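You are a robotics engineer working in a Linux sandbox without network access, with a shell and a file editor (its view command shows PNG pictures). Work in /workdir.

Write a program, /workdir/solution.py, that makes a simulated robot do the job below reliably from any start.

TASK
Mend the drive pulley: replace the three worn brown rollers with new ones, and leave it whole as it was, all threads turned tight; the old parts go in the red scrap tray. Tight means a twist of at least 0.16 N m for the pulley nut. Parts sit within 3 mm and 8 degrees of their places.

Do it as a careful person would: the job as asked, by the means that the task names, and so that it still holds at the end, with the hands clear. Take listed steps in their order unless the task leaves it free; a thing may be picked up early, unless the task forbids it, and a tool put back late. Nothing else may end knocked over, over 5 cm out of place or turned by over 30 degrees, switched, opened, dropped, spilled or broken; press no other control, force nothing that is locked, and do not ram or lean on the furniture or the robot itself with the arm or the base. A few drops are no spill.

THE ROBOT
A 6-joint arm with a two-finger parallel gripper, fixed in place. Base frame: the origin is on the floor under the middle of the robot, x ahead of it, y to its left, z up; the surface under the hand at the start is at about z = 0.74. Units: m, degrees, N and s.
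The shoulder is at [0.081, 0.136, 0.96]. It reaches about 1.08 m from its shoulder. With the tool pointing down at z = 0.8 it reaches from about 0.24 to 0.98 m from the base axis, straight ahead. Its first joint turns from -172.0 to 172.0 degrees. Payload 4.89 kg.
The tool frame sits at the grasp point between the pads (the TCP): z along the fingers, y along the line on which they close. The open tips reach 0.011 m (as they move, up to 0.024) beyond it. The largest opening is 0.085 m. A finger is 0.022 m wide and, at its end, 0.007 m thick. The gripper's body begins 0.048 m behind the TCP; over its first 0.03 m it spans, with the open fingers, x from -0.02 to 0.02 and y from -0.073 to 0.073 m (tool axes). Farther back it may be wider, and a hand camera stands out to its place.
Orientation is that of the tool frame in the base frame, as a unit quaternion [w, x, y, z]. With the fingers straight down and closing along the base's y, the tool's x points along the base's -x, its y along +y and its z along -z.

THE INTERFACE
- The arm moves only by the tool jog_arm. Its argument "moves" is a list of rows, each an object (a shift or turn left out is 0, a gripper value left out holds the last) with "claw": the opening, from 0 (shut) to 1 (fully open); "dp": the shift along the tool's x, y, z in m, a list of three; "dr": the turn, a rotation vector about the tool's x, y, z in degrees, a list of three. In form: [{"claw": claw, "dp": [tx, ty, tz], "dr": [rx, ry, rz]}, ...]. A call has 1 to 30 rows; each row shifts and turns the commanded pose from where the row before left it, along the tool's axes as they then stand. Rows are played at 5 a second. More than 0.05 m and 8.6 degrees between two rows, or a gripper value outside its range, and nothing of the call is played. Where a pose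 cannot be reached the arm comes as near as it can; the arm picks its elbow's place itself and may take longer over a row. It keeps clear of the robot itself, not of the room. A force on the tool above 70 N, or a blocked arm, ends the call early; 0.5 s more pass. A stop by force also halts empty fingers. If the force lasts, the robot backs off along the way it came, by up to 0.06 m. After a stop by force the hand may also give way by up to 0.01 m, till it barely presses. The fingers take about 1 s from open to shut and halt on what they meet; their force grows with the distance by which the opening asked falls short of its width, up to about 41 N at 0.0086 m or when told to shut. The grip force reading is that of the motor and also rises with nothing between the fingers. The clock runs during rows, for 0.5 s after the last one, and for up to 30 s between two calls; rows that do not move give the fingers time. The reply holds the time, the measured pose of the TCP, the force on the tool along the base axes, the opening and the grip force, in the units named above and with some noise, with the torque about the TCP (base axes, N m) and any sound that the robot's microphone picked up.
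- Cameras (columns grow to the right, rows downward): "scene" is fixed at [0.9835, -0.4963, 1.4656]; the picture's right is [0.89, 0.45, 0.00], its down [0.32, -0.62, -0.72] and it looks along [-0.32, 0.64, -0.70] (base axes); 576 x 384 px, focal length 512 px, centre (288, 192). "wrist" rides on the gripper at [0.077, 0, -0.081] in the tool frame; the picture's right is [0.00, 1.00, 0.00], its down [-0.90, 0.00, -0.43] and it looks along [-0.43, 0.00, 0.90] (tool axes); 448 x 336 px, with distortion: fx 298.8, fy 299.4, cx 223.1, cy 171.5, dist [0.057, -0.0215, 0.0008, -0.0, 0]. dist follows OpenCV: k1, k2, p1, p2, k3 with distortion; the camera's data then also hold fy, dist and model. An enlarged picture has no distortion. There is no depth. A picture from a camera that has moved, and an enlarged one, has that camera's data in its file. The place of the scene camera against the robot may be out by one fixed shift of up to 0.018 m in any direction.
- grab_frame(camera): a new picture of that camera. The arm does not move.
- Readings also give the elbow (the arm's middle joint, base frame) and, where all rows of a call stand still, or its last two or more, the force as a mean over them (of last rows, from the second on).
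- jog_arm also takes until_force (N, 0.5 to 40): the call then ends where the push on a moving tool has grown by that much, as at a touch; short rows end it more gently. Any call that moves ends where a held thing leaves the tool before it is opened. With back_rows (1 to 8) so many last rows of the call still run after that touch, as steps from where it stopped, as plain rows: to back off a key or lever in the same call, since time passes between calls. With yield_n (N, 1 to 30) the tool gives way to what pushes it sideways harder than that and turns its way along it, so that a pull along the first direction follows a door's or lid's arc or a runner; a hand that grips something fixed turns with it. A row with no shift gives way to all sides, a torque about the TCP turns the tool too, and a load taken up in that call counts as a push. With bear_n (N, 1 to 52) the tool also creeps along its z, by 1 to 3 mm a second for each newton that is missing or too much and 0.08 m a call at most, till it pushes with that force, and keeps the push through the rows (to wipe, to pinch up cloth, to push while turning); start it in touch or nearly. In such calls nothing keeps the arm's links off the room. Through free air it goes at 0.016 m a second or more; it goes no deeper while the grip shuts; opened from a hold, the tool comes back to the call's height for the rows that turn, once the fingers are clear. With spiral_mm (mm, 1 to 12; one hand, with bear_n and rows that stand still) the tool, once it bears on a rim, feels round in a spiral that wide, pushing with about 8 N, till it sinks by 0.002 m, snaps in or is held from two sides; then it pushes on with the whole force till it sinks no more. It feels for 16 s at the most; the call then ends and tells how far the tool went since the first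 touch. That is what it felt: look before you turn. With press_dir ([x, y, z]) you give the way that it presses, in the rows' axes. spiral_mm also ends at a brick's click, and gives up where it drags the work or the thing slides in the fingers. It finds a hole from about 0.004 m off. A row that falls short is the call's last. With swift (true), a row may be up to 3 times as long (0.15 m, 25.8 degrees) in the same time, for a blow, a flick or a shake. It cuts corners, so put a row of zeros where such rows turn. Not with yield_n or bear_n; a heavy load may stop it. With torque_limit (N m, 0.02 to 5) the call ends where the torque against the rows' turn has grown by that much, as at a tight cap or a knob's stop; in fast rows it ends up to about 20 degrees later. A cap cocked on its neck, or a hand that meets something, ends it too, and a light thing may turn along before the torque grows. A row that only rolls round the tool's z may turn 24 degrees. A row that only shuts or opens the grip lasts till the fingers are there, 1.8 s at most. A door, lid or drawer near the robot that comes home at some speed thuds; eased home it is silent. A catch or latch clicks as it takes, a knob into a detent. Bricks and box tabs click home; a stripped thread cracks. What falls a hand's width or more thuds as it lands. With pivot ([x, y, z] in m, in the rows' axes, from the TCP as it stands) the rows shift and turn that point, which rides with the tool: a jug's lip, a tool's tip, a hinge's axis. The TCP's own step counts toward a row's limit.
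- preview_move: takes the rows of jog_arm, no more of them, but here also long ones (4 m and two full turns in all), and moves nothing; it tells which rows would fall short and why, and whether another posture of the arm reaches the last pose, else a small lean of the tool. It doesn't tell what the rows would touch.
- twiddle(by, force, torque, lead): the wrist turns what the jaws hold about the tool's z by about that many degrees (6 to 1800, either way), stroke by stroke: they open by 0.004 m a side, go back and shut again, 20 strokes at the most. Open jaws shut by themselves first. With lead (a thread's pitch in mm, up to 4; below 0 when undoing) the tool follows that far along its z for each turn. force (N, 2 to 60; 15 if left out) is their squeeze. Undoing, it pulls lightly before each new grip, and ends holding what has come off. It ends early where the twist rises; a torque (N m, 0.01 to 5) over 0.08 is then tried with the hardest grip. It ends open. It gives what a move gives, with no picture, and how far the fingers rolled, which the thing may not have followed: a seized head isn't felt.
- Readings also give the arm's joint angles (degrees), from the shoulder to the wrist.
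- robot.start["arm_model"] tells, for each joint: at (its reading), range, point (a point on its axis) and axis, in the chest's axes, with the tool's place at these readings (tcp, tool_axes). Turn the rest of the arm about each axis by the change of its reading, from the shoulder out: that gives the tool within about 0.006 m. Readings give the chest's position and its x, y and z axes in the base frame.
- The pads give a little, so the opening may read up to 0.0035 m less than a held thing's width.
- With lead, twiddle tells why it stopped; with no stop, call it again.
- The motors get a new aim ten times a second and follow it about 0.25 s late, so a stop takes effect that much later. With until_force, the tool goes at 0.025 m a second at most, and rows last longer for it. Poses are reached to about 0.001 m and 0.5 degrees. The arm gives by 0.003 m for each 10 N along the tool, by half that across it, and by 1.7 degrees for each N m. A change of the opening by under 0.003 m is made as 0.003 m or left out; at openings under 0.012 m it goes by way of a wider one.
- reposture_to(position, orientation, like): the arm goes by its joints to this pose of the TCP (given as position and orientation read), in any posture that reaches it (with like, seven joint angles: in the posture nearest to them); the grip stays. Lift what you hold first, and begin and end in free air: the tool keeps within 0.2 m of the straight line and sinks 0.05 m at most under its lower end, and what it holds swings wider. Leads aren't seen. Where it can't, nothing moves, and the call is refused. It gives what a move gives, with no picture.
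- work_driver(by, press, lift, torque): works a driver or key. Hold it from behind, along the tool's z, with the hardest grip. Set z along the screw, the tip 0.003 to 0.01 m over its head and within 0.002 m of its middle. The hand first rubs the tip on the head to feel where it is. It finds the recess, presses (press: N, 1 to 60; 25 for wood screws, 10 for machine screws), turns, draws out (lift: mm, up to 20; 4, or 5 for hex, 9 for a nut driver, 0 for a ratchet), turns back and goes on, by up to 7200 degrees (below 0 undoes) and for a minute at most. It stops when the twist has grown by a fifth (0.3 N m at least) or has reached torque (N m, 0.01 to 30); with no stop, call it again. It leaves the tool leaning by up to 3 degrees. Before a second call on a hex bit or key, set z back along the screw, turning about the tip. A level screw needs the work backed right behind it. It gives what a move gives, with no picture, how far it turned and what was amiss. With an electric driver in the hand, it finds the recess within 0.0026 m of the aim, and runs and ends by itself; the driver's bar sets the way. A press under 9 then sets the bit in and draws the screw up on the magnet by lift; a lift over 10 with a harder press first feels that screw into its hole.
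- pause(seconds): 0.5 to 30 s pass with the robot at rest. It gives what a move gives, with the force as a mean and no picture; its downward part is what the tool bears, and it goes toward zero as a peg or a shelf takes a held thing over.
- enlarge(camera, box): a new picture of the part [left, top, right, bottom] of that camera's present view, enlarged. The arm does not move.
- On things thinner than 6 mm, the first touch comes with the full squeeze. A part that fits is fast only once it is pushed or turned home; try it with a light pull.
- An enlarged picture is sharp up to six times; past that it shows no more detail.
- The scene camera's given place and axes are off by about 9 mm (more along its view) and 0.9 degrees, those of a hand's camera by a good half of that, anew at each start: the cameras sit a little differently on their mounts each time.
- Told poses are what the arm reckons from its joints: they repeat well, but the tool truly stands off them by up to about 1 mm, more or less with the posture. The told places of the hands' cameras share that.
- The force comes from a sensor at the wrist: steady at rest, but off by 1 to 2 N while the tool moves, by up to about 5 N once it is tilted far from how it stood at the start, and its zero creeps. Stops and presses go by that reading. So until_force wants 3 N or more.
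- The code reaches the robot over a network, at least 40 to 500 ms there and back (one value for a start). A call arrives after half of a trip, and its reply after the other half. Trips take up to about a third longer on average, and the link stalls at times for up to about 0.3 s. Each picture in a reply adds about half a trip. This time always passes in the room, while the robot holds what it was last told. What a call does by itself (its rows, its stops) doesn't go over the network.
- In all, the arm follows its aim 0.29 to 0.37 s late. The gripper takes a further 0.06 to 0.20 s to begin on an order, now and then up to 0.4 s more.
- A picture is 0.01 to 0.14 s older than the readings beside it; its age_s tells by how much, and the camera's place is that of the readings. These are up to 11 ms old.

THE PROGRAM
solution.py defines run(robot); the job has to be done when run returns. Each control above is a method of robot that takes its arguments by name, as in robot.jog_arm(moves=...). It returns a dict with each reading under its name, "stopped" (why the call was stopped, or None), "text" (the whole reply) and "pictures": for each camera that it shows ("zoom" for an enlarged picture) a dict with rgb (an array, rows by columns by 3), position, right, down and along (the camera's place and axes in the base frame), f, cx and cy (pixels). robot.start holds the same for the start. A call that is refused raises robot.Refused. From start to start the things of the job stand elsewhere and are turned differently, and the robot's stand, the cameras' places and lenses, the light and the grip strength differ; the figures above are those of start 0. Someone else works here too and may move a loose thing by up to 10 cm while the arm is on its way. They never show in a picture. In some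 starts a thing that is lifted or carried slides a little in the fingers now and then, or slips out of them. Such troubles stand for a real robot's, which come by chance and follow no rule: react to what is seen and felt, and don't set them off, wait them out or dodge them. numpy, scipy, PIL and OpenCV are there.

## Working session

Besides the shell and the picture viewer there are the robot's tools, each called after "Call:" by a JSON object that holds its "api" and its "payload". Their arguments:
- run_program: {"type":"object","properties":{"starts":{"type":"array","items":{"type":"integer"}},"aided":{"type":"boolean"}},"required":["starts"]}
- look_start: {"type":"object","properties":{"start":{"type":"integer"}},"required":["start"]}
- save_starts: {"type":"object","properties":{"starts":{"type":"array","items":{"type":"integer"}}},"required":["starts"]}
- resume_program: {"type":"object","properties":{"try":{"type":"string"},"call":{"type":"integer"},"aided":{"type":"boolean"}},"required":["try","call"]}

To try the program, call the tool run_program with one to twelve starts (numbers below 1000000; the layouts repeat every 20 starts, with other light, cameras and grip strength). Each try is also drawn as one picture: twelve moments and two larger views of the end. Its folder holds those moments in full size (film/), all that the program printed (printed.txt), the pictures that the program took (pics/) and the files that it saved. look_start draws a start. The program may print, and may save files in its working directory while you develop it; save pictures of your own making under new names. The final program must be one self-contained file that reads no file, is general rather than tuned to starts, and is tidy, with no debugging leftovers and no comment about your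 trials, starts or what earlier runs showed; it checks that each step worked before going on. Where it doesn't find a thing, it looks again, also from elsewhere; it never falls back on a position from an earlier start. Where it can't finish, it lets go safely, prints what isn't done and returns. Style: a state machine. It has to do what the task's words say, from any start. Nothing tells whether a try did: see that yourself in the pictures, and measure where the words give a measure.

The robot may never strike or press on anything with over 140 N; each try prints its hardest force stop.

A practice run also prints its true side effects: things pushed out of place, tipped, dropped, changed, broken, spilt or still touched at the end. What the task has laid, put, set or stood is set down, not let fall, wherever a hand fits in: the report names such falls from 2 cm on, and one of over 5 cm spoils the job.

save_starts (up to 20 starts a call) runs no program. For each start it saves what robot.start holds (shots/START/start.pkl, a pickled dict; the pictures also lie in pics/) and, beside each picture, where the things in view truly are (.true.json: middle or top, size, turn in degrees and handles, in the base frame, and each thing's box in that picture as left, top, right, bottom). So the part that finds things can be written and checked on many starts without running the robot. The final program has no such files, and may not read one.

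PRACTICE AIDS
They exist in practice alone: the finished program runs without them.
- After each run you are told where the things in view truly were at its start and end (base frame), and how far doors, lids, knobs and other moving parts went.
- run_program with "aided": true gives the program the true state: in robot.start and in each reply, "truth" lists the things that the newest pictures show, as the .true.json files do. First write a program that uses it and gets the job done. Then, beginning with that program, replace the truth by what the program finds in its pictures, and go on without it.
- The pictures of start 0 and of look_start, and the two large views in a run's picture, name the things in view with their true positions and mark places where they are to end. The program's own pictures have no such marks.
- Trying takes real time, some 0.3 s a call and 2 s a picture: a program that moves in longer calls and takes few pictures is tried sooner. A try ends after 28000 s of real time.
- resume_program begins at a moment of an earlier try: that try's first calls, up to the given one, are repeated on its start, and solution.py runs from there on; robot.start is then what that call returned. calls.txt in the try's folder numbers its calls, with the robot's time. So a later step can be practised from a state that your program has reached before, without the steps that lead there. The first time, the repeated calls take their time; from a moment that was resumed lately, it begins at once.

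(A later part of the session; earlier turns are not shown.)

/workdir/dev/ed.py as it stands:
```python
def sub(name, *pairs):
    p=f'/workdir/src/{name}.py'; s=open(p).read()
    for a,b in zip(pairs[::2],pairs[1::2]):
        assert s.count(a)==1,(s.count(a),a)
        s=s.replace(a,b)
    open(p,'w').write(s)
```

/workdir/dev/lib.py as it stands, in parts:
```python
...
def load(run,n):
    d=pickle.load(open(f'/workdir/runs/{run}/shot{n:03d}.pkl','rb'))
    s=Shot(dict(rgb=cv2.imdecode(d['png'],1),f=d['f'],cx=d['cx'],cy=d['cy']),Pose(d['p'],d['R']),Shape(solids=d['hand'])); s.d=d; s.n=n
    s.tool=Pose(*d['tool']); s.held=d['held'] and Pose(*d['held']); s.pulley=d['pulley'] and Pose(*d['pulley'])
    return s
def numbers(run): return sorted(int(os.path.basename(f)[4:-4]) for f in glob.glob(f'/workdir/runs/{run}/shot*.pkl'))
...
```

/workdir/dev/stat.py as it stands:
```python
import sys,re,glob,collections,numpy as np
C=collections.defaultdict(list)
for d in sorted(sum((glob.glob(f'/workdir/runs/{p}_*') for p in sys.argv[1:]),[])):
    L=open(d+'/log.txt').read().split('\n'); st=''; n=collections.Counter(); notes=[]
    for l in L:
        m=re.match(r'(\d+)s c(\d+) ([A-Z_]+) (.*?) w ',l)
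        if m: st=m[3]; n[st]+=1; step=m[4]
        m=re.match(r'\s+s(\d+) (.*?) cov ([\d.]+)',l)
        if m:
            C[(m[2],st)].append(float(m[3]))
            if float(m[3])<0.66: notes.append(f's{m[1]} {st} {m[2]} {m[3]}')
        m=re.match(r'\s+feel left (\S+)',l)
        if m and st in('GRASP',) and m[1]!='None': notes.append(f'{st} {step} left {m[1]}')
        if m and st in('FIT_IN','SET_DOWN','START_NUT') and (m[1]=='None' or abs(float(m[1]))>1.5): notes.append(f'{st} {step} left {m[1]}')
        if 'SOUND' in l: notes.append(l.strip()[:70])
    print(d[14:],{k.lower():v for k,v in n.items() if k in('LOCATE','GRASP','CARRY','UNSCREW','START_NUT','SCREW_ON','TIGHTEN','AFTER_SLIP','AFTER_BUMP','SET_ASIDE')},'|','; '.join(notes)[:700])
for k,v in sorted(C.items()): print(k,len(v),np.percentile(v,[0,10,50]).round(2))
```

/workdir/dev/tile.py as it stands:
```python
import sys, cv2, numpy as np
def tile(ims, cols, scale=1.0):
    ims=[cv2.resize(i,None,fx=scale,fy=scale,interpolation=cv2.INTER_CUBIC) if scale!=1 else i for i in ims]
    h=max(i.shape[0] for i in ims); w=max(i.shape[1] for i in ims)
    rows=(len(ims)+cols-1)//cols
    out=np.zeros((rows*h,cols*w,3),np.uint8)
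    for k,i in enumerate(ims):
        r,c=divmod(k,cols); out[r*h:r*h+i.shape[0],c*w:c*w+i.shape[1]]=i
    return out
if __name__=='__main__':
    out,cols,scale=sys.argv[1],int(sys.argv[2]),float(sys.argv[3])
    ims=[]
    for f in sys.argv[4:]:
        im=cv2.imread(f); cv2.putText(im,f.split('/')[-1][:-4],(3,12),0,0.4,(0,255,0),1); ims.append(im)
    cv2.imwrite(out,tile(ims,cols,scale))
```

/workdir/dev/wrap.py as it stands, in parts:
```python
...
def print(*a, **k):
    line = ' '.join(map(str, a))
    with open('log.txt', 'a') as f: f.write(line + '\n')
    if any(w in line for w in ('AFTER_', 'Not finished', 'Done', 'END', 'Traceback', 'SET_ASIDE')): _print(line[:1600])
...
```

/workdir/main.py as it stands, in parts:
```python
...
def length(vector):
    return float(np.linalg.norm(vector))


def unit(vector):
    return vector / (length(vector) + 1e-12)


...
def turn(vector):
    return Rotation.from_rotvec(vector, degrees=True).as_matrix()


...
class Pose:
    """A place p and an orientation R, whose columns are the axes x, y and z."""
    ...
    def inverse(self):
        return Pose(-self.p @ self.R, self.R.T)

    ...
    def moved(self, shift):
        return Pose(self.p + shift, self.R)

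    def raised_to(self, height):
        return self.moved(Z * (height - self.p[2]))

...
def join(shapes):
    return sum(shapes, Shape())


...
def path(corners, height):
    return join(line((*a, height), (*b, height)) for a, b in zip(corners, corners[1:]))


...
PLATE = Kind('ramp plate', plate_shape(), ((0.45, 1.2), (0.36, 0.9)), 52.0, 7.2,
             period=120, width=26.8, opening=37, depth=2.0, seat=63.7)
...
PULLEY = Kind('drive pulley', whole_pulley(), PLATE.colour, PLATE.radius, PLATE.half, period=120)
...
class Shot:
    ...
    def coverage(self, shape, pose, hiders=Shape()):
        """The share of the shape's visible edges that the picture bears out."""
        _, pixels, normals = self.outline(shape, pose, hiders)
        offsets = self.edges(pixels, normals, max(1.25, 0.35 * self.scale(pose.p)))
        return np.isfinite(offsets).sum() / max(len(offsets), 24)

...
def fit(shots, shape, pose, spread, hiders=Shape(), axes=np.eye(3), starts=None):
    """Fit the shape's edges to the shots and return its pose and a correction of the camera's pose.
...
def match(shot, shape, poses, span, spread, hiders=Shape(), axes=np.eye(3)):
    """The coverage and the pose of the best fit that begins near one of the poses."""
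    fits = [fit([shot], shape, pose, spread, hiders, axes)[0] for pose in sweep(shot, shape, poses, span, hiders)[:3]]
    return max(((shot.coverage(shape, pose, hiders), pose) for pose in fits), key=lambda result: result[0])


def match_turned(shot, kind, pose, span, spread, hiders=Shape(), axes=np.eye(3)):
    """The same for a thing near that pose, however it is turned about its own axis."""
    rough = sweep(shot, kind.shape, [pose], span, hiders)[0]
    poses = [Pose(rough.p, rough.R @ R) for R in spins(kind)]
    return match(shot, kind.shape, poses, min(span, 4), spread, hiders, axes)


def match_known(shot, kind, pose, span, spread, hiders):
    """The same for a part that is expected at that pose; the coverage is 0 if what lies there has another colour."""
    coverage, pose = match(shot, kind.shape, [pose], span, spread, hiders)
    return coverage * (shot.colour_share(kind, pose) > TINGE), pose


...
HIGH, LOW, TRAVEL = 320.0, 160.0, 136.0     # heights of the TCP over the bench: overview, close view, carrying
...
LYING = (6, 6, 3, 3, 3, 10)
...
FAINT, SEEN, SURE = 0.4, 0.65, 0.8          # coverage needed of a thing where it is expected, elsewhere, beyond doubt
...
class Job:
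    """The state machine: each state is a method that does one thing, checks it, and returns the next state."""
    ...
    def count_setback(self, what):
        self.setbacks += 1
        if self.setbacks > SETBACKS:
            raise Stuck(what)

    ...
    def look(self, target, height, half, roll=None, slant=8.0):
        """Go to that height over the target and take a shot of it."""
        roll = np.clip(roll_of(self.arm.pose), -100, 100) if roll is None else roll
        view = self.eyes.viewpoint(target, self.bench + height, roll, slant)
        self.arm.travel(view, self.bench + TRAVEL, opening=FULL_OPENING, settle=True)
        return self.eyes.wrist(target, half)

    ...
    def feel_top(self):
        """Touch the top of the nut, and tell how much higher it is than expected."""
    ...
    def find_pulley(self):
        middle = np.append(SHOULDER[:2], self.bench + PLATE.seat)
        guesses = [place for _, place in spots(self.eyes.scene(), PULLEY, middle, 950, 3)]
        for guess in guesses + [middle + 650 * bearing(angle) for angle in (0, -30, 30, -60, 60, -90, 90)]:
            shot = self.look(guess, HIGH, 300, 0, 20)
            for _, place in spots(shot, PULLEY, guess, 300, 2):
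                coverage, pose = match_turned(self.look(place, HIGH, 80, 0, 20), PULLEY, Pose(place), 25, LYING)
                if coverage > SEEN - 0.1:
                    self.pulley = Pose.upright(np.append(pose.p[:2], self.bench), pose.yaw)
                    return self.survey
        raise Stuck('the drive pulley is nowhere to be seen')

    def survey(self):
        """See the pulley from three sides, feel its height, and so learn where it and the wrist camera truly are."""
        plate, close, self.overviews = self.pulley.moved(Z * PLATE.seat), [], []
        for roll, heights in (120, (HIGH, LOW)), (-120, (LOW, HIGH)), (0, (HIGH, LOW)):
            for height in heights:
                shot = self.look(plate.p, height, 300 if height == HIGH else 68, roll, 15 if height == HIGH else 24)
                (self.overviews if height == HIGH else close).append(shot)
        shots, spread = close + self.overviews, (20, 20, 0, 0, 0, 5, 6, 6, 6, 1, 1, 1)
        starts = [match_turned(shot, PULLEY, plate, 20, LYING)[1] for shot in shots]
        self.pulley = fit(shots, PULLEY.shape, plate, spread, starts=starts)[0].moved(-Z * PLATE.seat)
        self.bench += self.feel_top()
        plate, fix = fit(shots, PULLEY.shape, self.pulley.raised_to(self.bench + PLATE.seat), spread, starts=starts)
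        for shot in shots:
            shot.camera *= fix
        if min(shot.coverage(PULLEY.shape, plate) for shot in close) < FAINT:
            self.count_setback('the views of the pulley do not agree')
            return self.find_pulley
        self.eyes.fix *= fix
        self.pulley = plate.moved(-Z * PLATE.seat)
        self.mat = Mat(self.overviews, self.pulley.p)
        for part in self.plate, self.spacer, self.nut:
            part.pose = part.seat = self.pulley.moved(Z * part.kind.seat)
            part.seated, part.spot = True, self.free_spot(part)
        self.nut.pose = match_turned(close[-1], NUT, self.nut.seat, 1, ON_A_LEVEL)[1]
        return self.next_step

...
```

```bash
cd /workdir/dev && python3 - <<'E'
from ed import sub
sub('c_vision',
'''def match_known(''','''def match_afar(shot, kind, pose, span, spread):
    """The same for a thing whose distance from the camera is not known well."""
    pose = match_turned(shot, kind, pose, span, spread)[1]
    sight = unit(pose.p - shot.camera.p)
    fits = [match(shot, kind.shape, [pose.moved(sight * farther)], 3, spread) for farther in range(-28, 29, 4)]
    return match_turned(shot, kind, max(fits, key=lambda result: result[0])[1], 3, spread)


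def match_known(''')
sub('e_job',
'match_turned(self.look(place, HIGH, 80, 0, 20), PULLEY, Pose(place), 25, LYING)','match_afar(self.look(place, HIGH, 80, 0, 20), PULLEY, Pose(place), 25, LYING)',
'(20, 20, 0, 0, 0, 5, 6, 6, 6, 1, 1, 1)','(20, 20, 0, 0, 0, 5, 6, 6, 10, 1, 1, 1)',
'[match_turned(shot, PULLEY, plate, 20, LYING)[1] for shot in shots]','[match_afar(shot, PULLEY, plate, 25, LYING)[1] for shot in shots]')
E
cat > t_surv2.py <<'E'
from lib import *
import re
rng=np.random.default_rng(int(sys.argv[1]))
for run in sorted(os.path.basename(d) for p in sys.argv[2:] for d in glob.glob(f'/workdir/runs/{p}*')):
    S=[]
    for n in numbers(run):
        if n>40: break
        s=load(run,n)
        if s.d['state']=='survey': S.append(s)
    S=S[:6]
    close=[s for s in S if s.tool.p[2]<950]; far=[s for s in S if s.tool.p[2]>950]
    plate=S[0].pulley.moved(Z*PLATE.seat); shots=close+far; spread=(20,20,0,0,0,5,6,6,10,1,1,1)
    cams=[s.camera for s in shots]; out=[]
    for mode in 0,1,2:
        if mode:
            want=Pose((rng.normal()*6,rng.normal()*6,(22,-22)[mode-1]),turn(rng.normal(size=3)*0.7))
            for s,c in zip(shots,cams): s.camera=c*fix0*want.inverse()
        t=time.time()
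        rs=[match_afar(s,PULLEY,plate,25,LYING) for s in shots]; starts=[r[1] for r in rs]
        p,fix=fit(shots,PULLEY.shape,plate,spread,starts=starts)
        if not mode: fix0=fix; want=Pose()
        cov=[]
        for s in shots:
            c=s.camera; s.camera=c*fix; cov.append(s.coverage(PULLEY.shape,p)); s.camera=c
        out.append(f"{(fix.p-want.p).round(1)} {min(cov[:3]):.2f} {min(r[0] for r in rs):.2f}")
    print(run,' | '.join(out),f'{time.time()-t:.0f}s',flush=True)
E
(python3 t_surv2.py 1 026 > /tmp/o1.txt &  python3 t_surv2.py 2 020 025 > /tmp/o2.txt; wait); cat /tmp/o1.txt /tmp/o2.txt
```

```text
026_start100 [-4.7 -1.4 11.3] 0.93 0.82 | [-1.1  0.1  0.1] 0.93 0.83 | [-0.4  0.2  0.6] 0.92 0.61 15s
026_start101 [-2.8 -1.5 -6.3] 0.88 0.75 | [ 0.1 -0.1  0. ] 0.88 0.72 | [-0.4  0.   0. ] 0.88 0.64 12s
026_start102 [-2.7 -2.3  8.3] 0.92 0.73 | [ 2.1 -0.2 -0.1] 0.92 0.59 | [0.4 0.  0.1] 0.91 0.46 14s
026_start103 [-2.1  2.3  2.8] 0.94 0.78 | [-0.2  0.  -0. ] 0.94 0.58 | [-0.2  0.   0. ] 0.94 0.45 15s
026_start104 [  4.7  -3.9 -10.8] 0.91 0.87 | [-0.6  1.   1.8] 0.64 0.37 | [-0.5 -0.   0. ] 0.91 0.87 15s
026_start105 [-1.7 -2.2  7.3] 0.94 0.90 | [-0.8  0.  -0. ] 0.94 0.63 | [-0. -0.  0.] 0.94 0.35 16s
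026_start106 [  3.6  -1.6 -13.3] 0.93 0.89 | [-0.7 -0.  -0. ] 0.92 0.70 | [-0.7 -0.1 -0. ] 0.92 0.48 18s
026_start107 [-3.1  3.6  6.1] 0.91 0.75 | [-0.1  0.  -0.1] 0.90 0.56 | [0.1 0.1 0. ] 0.92 0.67 13s
026_start108 [  0.1  -0.9 -13.9] 0.90 0.73 | [-1.1  0.  -0. ] 0.90 0.71 | [-0.4 -0.   0. ] 0.89 0.74 12s
026_start109 [-1.5 -2.1  2.7] 0.94 0.76 | [-1.1 -0.   0. ] 0.93 0.66 | [2.  2.2 4.1] 0.51 0.48 15s
020_start10 [ 2.  -1.1 -1.4] 0.91 0.82 | [-2.  -0.1 -0.1] 0.91 0.72 | [ 0.1 -0.   0. ] 0.91 0.82 15s
020_start11 [-0.8 -0.6  4.2] 0.91 0.87 | [0.2 2.4 3.3] 0.51 0.59 | [ 0.8 -0.   0. ] 0.91 0.44 13s
020_start12 [-2.9 -2.5  1.4] 0.93 0.83 | [ 0.4 -0.  -0. ] 0.93 0.84 | [ 0.1 -0.   0. ] 0.93 0.62 13s
020_start13 [ 6.4  1.9 -1. ] 0.93 0.84 | [-0.1 -0.   0. ] 0.93 0.60 | [-0.1  0.1  0.1] 0.93 0.84 15s
020_start14 [1.9 1.3 4. ] 0.89 0.72 | [0.3 1.6 3.1] 0.48 0.71 | [-1.4 -0.1 -0. ] 0.89 0.59 15s
020_start15 [ 1.1  1.5 -2.1] 0.92 0.76 | [ 0.2 -0.   0. ] 0.92 0.62 | [ 0.2 -0.2  0.2] 0.90 0.64 16s
025_start1 [ 2.8  1.6 -4.4] 0.92 0.84 | [-0.7 -0.  -0. ] 0.91 0.60 | [0.9 1.3 1.8] 0.62 0.83 18s
025_start17 [-1.8  9.3  2.1] 0.94 0.90 | [0. 0. 0.] 0.94 0.90 | [0.6 0.7 1.6] 0.71 0.90 14s
025_start18 [-2.1 -1.6  4.7] 0.95 0.92 | [ 0.5 -0.  -0. ] 0.95 0.63 | [ 0.9 -0.  -0. ] 0.94 0.92 13s
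025_start38 [-2.3  2.6 -0.2] 0.95 0.94 | [-0.1  0.   0. ] 0.95 0.57 | [ 0.6 -0.   0. ] 0.95 0.94 14s
```

```bash
cd /workdir/dev && python3 - <<'E'
from ed import sub
sub('e_job',
'''        shots, spread = close + self.overviews, (20, 20, 0, 0, 0, 5, 6, 6, 10, 1, 1, 1)
        starts = [match_afar(shot, PULLEY, plate, 25, LYING)[1] for shot in shots]
        self.pulley = fit(shots, PULLEY.shape, plate, spread, starts=starts)[0].moved(-Z * PLATE.seat)
        self.bench += self.feel_top()
        plate, fix = fit(shots, PULLEY.shape, self.pulley.raised_to(self.bench + PLATE.seat), spread, starts=starts)
        for shot in shots:
            shot.camera *= fix
        if min(shot.coverage(PULLEY.shape, plate) for shot in close) < FAINT:
            self.count_setback('the views of the pulley do not agree')
            return self.find_pulley
        self.eyes.fix *= fix
        self.pulley = plate.moved(-Z * PLATE.seat)
''','''        self.calibrate(close)
        self.bench += self.feel_top()
        if self.calibrate(close) < SURE and self.calibrate(close) < FAINT:
            self.count_setback('the views of the pulley do not agree')
            self.eyes.fix = Pose()
            return self.find_pulley
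''',
'''    def survey(self):''','''    def calibrate(self, close):
        """Correct the poses of the pulley and the wrist camera together; tell how well the close shots then agree."""
        shots, plate = close + self.overviews, self.pulley.raised_to(self.bench + PLATE.seat)
        starts = [match_afar(shot, PULLEY, plate, 25, LYING)[1] for shot in shots]
        plate, fix = fit(shots, PULLEY.shape, plate, (20, 20, 0, 0, 0, 5, 6, 6, 10, 1, 1, 1), starts=starts)
        self.pulley = plate.moved(-Z * PLATE.seat)
        self.eyes.fix *= fix
        for shot in shots:
            shot.camera *= fix
        return min(shot.coverage(PULLEY.shape, plate) for shot in close)

    def survey(self):''')
E
cat > t_surv3.py <<'E'
from lib import *
import types
rng=np.random.default_rng(int(sys.argv[1]))
for run in sorted(os.path.basename(d) for p in sys.argv[2:] for d in glob.glob(f'/workdir/runs/{p}*')):
    S=[]
    for n in numbers(run):
        if n>40: break
        s=load(run,n)
        if s.d['state']=='survey': S.append(s)
    S=S[:6]
    close=[s for s in S if s.tool.p[2]<950]; far=[s for s in S if s.tool.p[2]>950]
    shots=close+far; out=[]
    for mode in 0,1,2:
        if mode:
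            want=Pose((rng.normal()*6,rng.normal()*6,(22,-22)[mode-1]),turn(rng.normal(size=3)*0.7))
            for s,c in zip(shots,cams): s.camera=c*want.inverse()
        else: want=Pose()
        j=types.SimpleNamespace(overviews=far,pulley=S[0].pulley,bench=740.0,eyes=types.SimpleNamespace(fix=Pose()))
        cs=[Job.calibrate(j,close),Job.calibrate(j,close)]
        if cs[-1]<SURE: cs.append(Job.calibrate(j,close))
        if not mode: cams=[s.camera for s in shots]; p0=j.pulley
        out.append(f"{(want.inverse()*j.eyes.fix).p.round(1)} {np.round(cs,2)} dp {length(j.pulley.p-p0.p):.1f}")
    print(run,' | '.join(out),flush=True)
E
(python3 t_surv3.py 1 026_start10[4-9] > /tmp/o1.txt &  python3 t_surv3.py 2 020 > /tmp/o2.txt; wait); cat /tmp/o1.txt /tmp/o2.txt
```

```text
Still running in the background as job /tmp/bash_jobs.1000/70c87b33287c (pid 5504).
```

```bash
cat /tmp/bash_jobs.1000/70c87b33287c/stdout /tmp/bash_jobs.1000/70c87b33287c/stderr; cd /workdir; python3 dev/stat.py 026 | cut -c1-520 | grep -v -E "start10[68]"
```

```text
026_start104 [  4.8  -3.9 -10.8] [0.91 0.9 ] dp 0.0 | [-1.1 -0.  -0. ] [0.91 0.91] dp 0.1 | [-0.1  0.  -0. ] [0.57 0.91] dp 0.0
026_start105 [-1.9 -2.2  7.3] [0.94 0.94] dp 0.0 | [ 0.1 -0.   0. ] [0.94 0.94] dp 0.0 | [-0.3  0.  -0. ] [0.94 0.94] dp 0.0
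026_start106 [  3.4  -1.6 -13.3] [0.93 0.93] dp 0.0 | [1.9 0.1 0.1] [0.52 0.93] dp 0.2 | [-0. -0.  0.] [0.93 0.93] dp 0.0
026_start107 [-3.   3.6  6.1] [0.91 0.92] dp 0.0 | [-0.1  0.   0. ] [0.91 0.91] dp 0.0 | [-0.  0.  0.] [0.91 0.91] dp 0.0
026_start108 [  0.1  -0.9 -13.9] [0.9 0.9] dp 0.0 | [ 0.1  0.  -0. ] [0.9 0.9] dp 0.0 | [-0.5 -0.   0. ] [0.9 0.9] dp 0.0
026_start109 [-1.7 -2.1  2.7] [0.94 0.93] dp 0.0 | [-1.  0.  0.] [0.41 0.93] dp 0.0 | [ 0.2  0.  -0. ] [0.51 0.93] dp 0.0
020_start10 [ 2.  -1.1 -1.4] [0.91 0.91] dp 0.0 | [-1.8 -0.1  0. ] [0.91 0.91] dp 0.0 | [ 0.  0. -0.] [0.91 0.91] dp 0.0
020_start11 [-0.6 -0.6  4.2] [0.91 0.91] dp 0.0 | [-0.2  0.   0. ] [0.91 0.91] dp 0.0 | [0.9 0.  0. ] [0.91 0.91] dp 0.0
020_start12 [-3.1 -2.5  1.4] [0.93 0.93] dp 0.0 | [ 0.2  0.  -0. ] [0.93 0.93] dp 0.0 | [ 0. -0.  0.] [0.93 0.93] dp 0.0
020_start13 [ 6.4  1.8 -1. ] [0.93 0.93] dp 0.0 | [-0.2 -0.  -0. ] [0.93 0.93] dp 0.0 | [-0.1  0.  -0. ] [0.93 0.93] dp 0.0
020_start14 [1.9 1.3 4. ] [0.89 0.89] dp 0.0 | [-0.1  0.   0. ] [0.5  0.89] dp 0.0 | [-1.2 -0.   0. ] [0.89 0.89] dp 0.1
020_start15 [ 1.   1.5 -2.1] [0.92 0.92] dp 0.0 | [0.1 0.  0. ] [0.92 0.92] dp 0.0 | [ 0.2  0.  -0. ] [0.92 0.92] dp 0.0
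026_start100 {'locate': 14, 'grasp': 12, 'unscrew': 8, 'carry': 12, 'start_nut': 1, 'screw_on': 7, 'tighten': 1} | s9 SURVEY drive pulley 0.54; s11 SURVEY drive pulley 0.54; s17 SURVEY drive pulley 0.53; FIT_IN new roller to the pulley left -1.6; s238 ALIGN spacer ring 0.58
026_start101 {'locate': 19, 'grasp': 13, 'unscrew': 8, 'carry': 13, 'after_slip': 1, 'start_nut': 1, 'screw_on': 7, 'tighten': 1} | SOUND 133.7 heard: thud; FIT_IN new roller to the pulley left -1.6
026_start102 {'locate': 18, 'grasp': 18, 'unscrew': 8, 'carry': 18, 'after_slip': 3, 'start_nut': 1, 'screw_on': 7, 'tighten': 1} | SOUND 344.3 heard: thud; s179 LOCATE new roller 0.00; GRASP new roller to the pulley left 3.0; FIT_IN new roller to the pulley left 5.4; FIT_IN new roller to the pulley left 4.8; SOUND 450.8 heard: thud; s239 LOCATE new roller 0.05; SET_DOWN new roller to the pulley left 3.9; s260 LOCATE new roller 0.49; s368 CHECK_ALL worn roller 0.61; s370 LOCATE worn roller 0.60; SET_DOWN worn rolle
026_start103 {'locate': 14, 'grasp': 14, 'unscrew': 8, 'carry': 14, 'after_slip': 2, 'start_nut': 1, 'screw_on': 7, 'tighten': 1} | s185 LOCATE new roller 0.55; s197 ALIGN new roller 0.62; s241 ALIGN ramp plate 0.60
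026_start104 {'locate': 12, 'grasp': 12, 'unscrew': 8, 'carry': 12, 'start_nut': 1, 'screw_on': 7, 'tighten': 1} | s9 SURVEY drive pulley 0.65; s11 SURVEY drive pulley 0.63; s239 ALIGN spacer ring 0.65; FIT_IN spacer ring to the pulley left -3.0; GRASP pulley nut to the pulley left 1.8
026_start105 {'locate': 12, 'grasp': 12, 'unscrew': 8, 'carry': 12, 'start_nut': 1, 'screw_on': 7, 'tighten': 1} | s11 SURVEY drive pulley 0.62; s210 CHECK_ROLLERS new roller 0.57
026_start107 {'locate': 13, 'grasp': 12, 'unscrew': 8, 'carry': 12, 'start_nut': 1, 'screw_on': 7, 'tighten': 1} | s167 ALIGN new roller 0.62; FIT_IN new roller to the pulley left 4.9; FIT_IN new roller to the pulley left 5.3; s232 ALIGN ramp plate 0.57; s315 CHECK_ALL worn roller 0.00; s316 CHECK_ALL worn roller 0.57; s316 CHECK_ALL worn roller 0.59; s316 CHECK_ALL worn roller 0.47; s316 CHECK_ALL worn roller 0.49; s317 CHECK_ALL worn roller 0.16; s317 CHECK_ALL worn roller 0.57; s317 CHECK_ALL worn roller 0.56; s
026_start109 {'locate': 12, 'grasp': 12, 'unscrew': 8, 'carry': 12, 'start_nut': 1, 'screw_on': 7, 'tighten': 1} | s186 ALIGN new roller 0.62; s196 LOCATE new roller 0.60; s196 LOCATE new roller 0.48
('drive pulley', 'FIND_PULLEY') 12 [0.29 0.32 0.92]
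('drive pulley', 'SURVEY') 60 [0.47 0.61 0.83]
('new roller', 'ALIGN') 27 [0.58 0.62 0.88]
('new roller', 'APPROACH') 34 [0.81 0.84 0.96]
('new roller', 'CHECK_ROLLERS') 27 [0.57 0.71 0.81]
('new roller', 'LOCATE') 124 [0.   0.75 0.9 ]
('new roller', 'RELEASE') 27 [0.78 0.87 0.96]
('pulley nut', 'ALIGN') 64 [0.87 0.93 0.96]
('pulley nut', 'APPROACH') 36 [0.58 0.96 0.99]
('pulley nut', 'LOCATE') 26 [0.86 0.92 0.96]
('pulley nut', 'RELEASE') 10 [0.42 0.81 0.98]
('pulley nut', 'SURVEY') 10 [0.59 0.84 0.91]
('ramp plate', 'ALIGN') 36 [0.57 0.9  0.93]
('ramp plate', 'APPROACH') 22 [0.7  0.86 0.94]
('ramp plate', 'LOCATE') 13 [0.85 0.85 0.97]
('ramp plate', 'RELEASE') 18 [0.69 0.76 0.92]
('scrap tray', 'CARRY') 29 [0.84 0.89 0.99]
('scrap tray', 'CHECK_ALL') 10 [0.86 0.93 1.  ]
('scrap tray', 'INSPECT') 18 [0.95 0.97 1.  ]
('spacer ring', 'ALIGN') 44 [0.58 0.84 0.93]
('spacer ring', 'APPROACH') 30 [0.46 0.89 0.97]
('spacer ring', 'LOCATE') 38 [0.06 0.17 0.78]
('spacer ring', 'RELEASE') 18 [0.67 0.84 0.97]
('white roller', 'CHECK_ROLLERS') 27 [0.67 0.75 0.85]
('worn roller', 'APPROACH') 29 [0.7  0.81 0.97]
('worn roller', 'CHECK_ALL') 59 [0.   0.46 0.85]
('worn roller', 'LOCATE') 6 [0.6  0.6  0.84]
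('worn roller', 'RELEASE') 29 [0.78 0.83 0.93]
```

```bash
cd /workdir && cat > dev/v.sh <<'E'
#!/bin/bash
# v.sh run from_call to_call [jogs]
awk -v a=$2 -v b=$3 '{ if (match($0,/^[0-9]+s c[0-9]+/)) { s=substr($0,RSTART,RLENGTH); sub(/.*c/,"",s); c=s+0 } if (c>=a && c<=b) print }' /workdir/runs/$1/log.txt | { if [ -z "$4" ]; then grep -v -E "^      c[0-9]+ t"; else cat; fi; } | sed -E 's/ F [-0-9.]+ T [-0-9.]+$//; s/ d\[[^]]*\]//; s/the commanded pose.*//; s/the force on the tool changed.*/touch/' | cut -c1-150
E
chmod +x dev/v.sh; dev/v.sh 026_start101 68 130; echo; dev/v.sh 026_start107 305 340
```

```text
129s c70 CARRY pulley nut to the mat w 18.7 z 862.6 roll -166
      SOUND 133.7 heard: thud
135s c73 AFTER_SLIP pulley nut to the mat w 0.0 z 817.1 roll 7
135s c73 LOCATE pulley nut to the mat w 0.0 z 817.1 roll 7
    s76 pulley nut cov 0.98 at[566.3 -436.6 745.9] yaw 90.9 axis[0.00 0.00 1.00] err[-0.7 -0.6 -0.1] yaw -30 tilt 0
137s c76 APPROACH pulley nut to the mat w 85.2 z 874.7 roll 8
    s78 pulley nut cov 0.98 at[567.0 -436.4 745.6] yaw 91.0 axis[-0.01 0.01 1.00] err[0.0 -0.4 -0.4] yaw -30 tilt 0
    joint at[567.1 -436.6 745.5] yaw 90.8 axis[-0.00 0.02 1.00] err[0.1 -0.6 -0.5] yaw -30 tilt 0 cov[0.37 0.99]
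140s c78 LOCATE pulley nut to the mat w 31.7 z 797.5 roll 7
    s81 pulley nut cov 0.98 at[566.3 -436.5 745.9] yaw 91.3 axis[0.00 0.00 1.00] err[-0.7 -0.5 -0.1] yaw -30 tilt 0
143s c81 APPROACH pulley nut to the mat w 85.2 z 875.4 roll 7
    s83 pulley nut cov 0.99 at[566.8 -436.3 745.7] yaw 90.9 axis[-0.00 0.01 1.00] err[-0.2 -0.3 -0.3] yaw -30 tilt 0
    joint at[566.7 -436.4 745.6] yaw 90.4 axis[0.00 0.02 1.00] err[-0.3 -0.4 -0.4] yaw -30 tilt 0 cov[0.61 0.99]
145s c83 GRASP pulley nut to the mat w 31.7 z 797.1 roll 6
    feel left None off[-0.0 -0.0 0.5] F 0.3
150s c86 CARRY pulley nut to the mat w 19.2 z 767.4 roll 8
154s c88 SET_DOWN pulley nut to the mat w 19.2 z 795.9 roll 8
    feel left -0.3 off[-0.0 -0.7 -0.3] F -0.1
158s c90 RELEASE pulley nut to the mat w 19.2 z 767.5 roll 8
    s93 pulley nut cov 1.00 at[566.9 -436.2 746.0] yaw 90.7 axis[-0.00 0.01 1.00] err[-0.1 -0.2 0.0] yaw -30 tilt 0
160s c93 LOCATE spacer ring to the mat w 28.1 z 797.0 roll 8
160s c93 APPROACH spacer ring to the mat w 28.1 z 797.0 roll 8
    s96 spacer ring cov 0.97 at[644.9 -519.5 816.4] yaw 30.9 axis[0.00 0.00 1.00] err[-0.1 0.5 -0.6] yaw -90 tilt 0
164s c96 GRASP spacer ring to the mat w 34.1 z 866.2 roll 8
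    feel left None off[-0.0 0.7 0.1] F 0.0
169s c99 CARRY spacer ring to the mat w 22.1 z 837.2 roll 7
174s c101 SET_DOWN spacer ring to the mat w 22.1 z 794.1 roll 0
    feel left -0.1 off[0.4 0.3 -0.1] F 0.1
178s c103 RELEASE spacer ring to the mat w 22.1 z 766.1 roll 1
    s106 spacer ring cov 0.97 at[603.4 -657.1 745.5] yaw 30.0 axis[0.01 0.02 1.00] err[0.4 -0.1 -0.5] yaw -91 tilt 0
181s c106 LOCATE ramp plate to the mat w 30.7 z 795.9 roll 1
181s c106 APPROACH ramp plate to the mat w 30.7 z 795.9 roll 1
    s109 ramp plate cov 0.92 at[645.7 -519.5 803.1] yaw 30.9 axis[0.00 -0.00 1.00] err[0.7 0.5 -0.9] yaw -90 tilt 0
184s c109 GRASP ramp plate to the mat w 36.7 z 859.7 roll 8
    feel left None off[-0.0 0.6 -0.8] F 0.3
190s c112 CARRY ramp plate to the mat w 28.1 z 824.0 roll 8
194s c114 SET_DOWN ramp plate to the mat w 28.1 z 795.2 roll -14
    feel left 0.3 off[0.2 0.6 0.3] F -1.9
198s c116 RELEASE ramp plate to the mat w 28.1 z 767.9 roll -14
    s119 ramp plate cov 0.94 at[630.4 -357.0 746.7] yaw 59.7 axis[0.00 0.01 1.00] err[0.4 0.0 -0.3] yaw -61 tilt 0
201s c119 INSPECT  w 37.2 z 797.9 roll -14
    s125 scrap tray cov 1.00 at[738.6 -658.3 752.3] yaw 90.5 axis[0.00 -0.00 1.00] err[1.6 0.7 -1.7] yaw -90 tilt 0
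    s125 scrap tray cov 1.00 at[738.7 -658.4 751.9] yaw 90.5 axis[0.00 -0.00 1.00] err[1.7 0.6 -2.1] yaw -90 tilt 0
207s c125 LOCATE worn roller to the tray w 85.2 z 1059.9 roll -15
207s c125 APPROACH worn roller to the tray w 85.2 z 1059.9 roll -15
    s127 worn roller cov 0.88 at[671.5 -504.3 785.4] yaw -148.3 axis[-0.53 0.85 -0.00] err[-0.5 0.7 -0.6] yaw 30 tilt 90
212s c127 GRASP worn roller to the tray w 18.5 z 859.5 roll -80
    feel left None off[-0.1 -0.5 -0.2] F -0.2
219s c130 CARRY worn roller to the tray w 14.9 z 808.0 roll -81
    s133 scrap tray cov 0.99 at[738.9 -658.8 751.9] yaw 90.5 axis[0.00 -0.00 1.00] err[1.9 0.2 -2.1] yaw -90 tilt 0

560s c310 CHECK_ALL  w 32.1 z 881.0 roll -35
    feel left -0.1 off[0.1 -0.6 -0.1] F 0.7
    s315 scrap tray cov 0.86 at[499.9 -714.1 751.6] yaw 82.1 axis[-0.00 0.00 1.00] err[0.9 -0.1 -2.4] yaw -97 tilt 0
    s315 worn roller cov 0.00 at[481.2 -681.4 754.0] yaw 117.9 axis[0.88 0.47 -0.03] err[-2.8 33.6 0.0] yaw -60 tilt 90
    s316 worn roller cov 0.57 at[517.9 -670.8 750.3] yaw -60.1 axis[-0.50 0.87 -0.04] err[-6.1 16.2 -3.7] yaw 120 tilt 90
    s316 worn roller cov 0.59 at[516.8 -671.4 750.6] yaw -60.0 axis[-0.50 0.87 -0.04] err[-7.2 15.6 -3.4] yaw 120 tilt 90
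    s316 worn roller cov 0.47 at[513.8 -664.9 752.3] yaw 60.1 axis[0.43 0.83 0.35] err[-10.2 22.1 -1.7] yaw 120 tilt 90
    s316 worn roller cov 0.49 at[515.3 -666.4 750.3] yaw 59.7 axis[0.41 0.85 0.32] err[-8.7 20.6 -3.7] yaw 120 tilt 90
    s317 worn roller cov 0.16 at[469.3 -718.1 750.0] yaw 26.4 axis[0.90 0.44 0.00] err[-14.7 -3.1 -4.0] yaw -60 tilt 90
    s317 worn roller cov 0.57 at[458.7 -711.0 749.0] yaw 180.0 axis[-0.94 -0.01 0.33] err[-25.3 4.0 -5.0] yaw -60 tilt 90
    s317 worn roller cov 0.56 at[458.5 -711.1 747.2] yaw 180.0 axis[-0.94 -0.01 0.33] err[-25.5 3.9 -6.8] yaw -60 tilt 90
    s315 worn roller cov 0.91 at[524.5 -687.1 754.0] yaw -60.4 axis[-0.87 -0.49 0.03] 
    s315 worn roller cov 0.77 at[485.0 -713.8 754.0] yaw 120.2 axis[0.86 0.50 -0.03] 
    s318 worn roller cov 0.86 at[484.2 -714.4 750.6] yaw -150.6 axis[0.87 0.49 -0.03] err[0.2 0.6 -3.4] yaw -60 tilt 90
    s318 worn roller cov 0.90 at[483.7 -713.5 751.4] yaw -150.7 axis[0.87 0.49 -0.03] err[-0.3 1.5 -2.6] yaw -60 tilt 90
    s320 worn roller cov 0.00 at[479.9 -679.9 754.0] yaw 117.9 axis[0.88 0.47 -0.03] err[-4.1 35.1 0.0] yaw -60 tilt 90
    s321 worn roller cov 0.63 at[471.4 -660.1 750.0] yaw 74.1 axis[0.27 0.96 0.02] no truth
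    s321 worn roller cov 0.65 at[471.4 -660.1 750.0] yaw 74.1 axis[0.27 0.96 0.02] no truth
    s321 worn roller cov 0.44 at[463.3 -658.6 748.7] yaw 150.0 axis[-0.82 0.49 0.29] no truth
    s321 worn roller cov 0.38 at[464.2 -660.1 748.4] yaw 150.0 axis[-0.84 0.46 0.29] no truth
    s322 worn roller cov 0.49 at[491.0 -663.2 750.0] yaw 89.6 axis[0.01 1.00 0.01] err[-33.0 23.8 -4.0] yaw 120 tilt 90
    s322 worn roller cov 0.48 at[487.2 -662.4 750.0] yaw 88.0 axis[0.04 1.00 0.01] err[-36.8 24.6 -4.0] yaw 120 tilt 90
    s322 worn roller cov 0.40 at[499.3 -661.2 755.9] yaw 90.0 axis[-0.03 0.94 0.33] err[-24.7 25.8 1.9] yaw 120 tilt 90
    s327 worn roller cov 0.90 at[467.9 -744.0 751.2] yaw -32.4 axis[-0.84 0.53 -0.01] err[0.9 0.0 -2.8] yaw 58 tilt 90
    s327 worn roller cov 0.88 at[467.8 -743.8 752.3] yaw -32.4 axis[-0.84 0.54 -0.02] err[0.8 0.2 -1.7] yaw 58 tilt 90
584s c327 FINISH  w 84.9 z 1060.5 roll -0
Done: the worn rollers are in the tray, the new ones are in, and the pulley nut is tight.
END t 586.4 bench 740.02 calls 328
```

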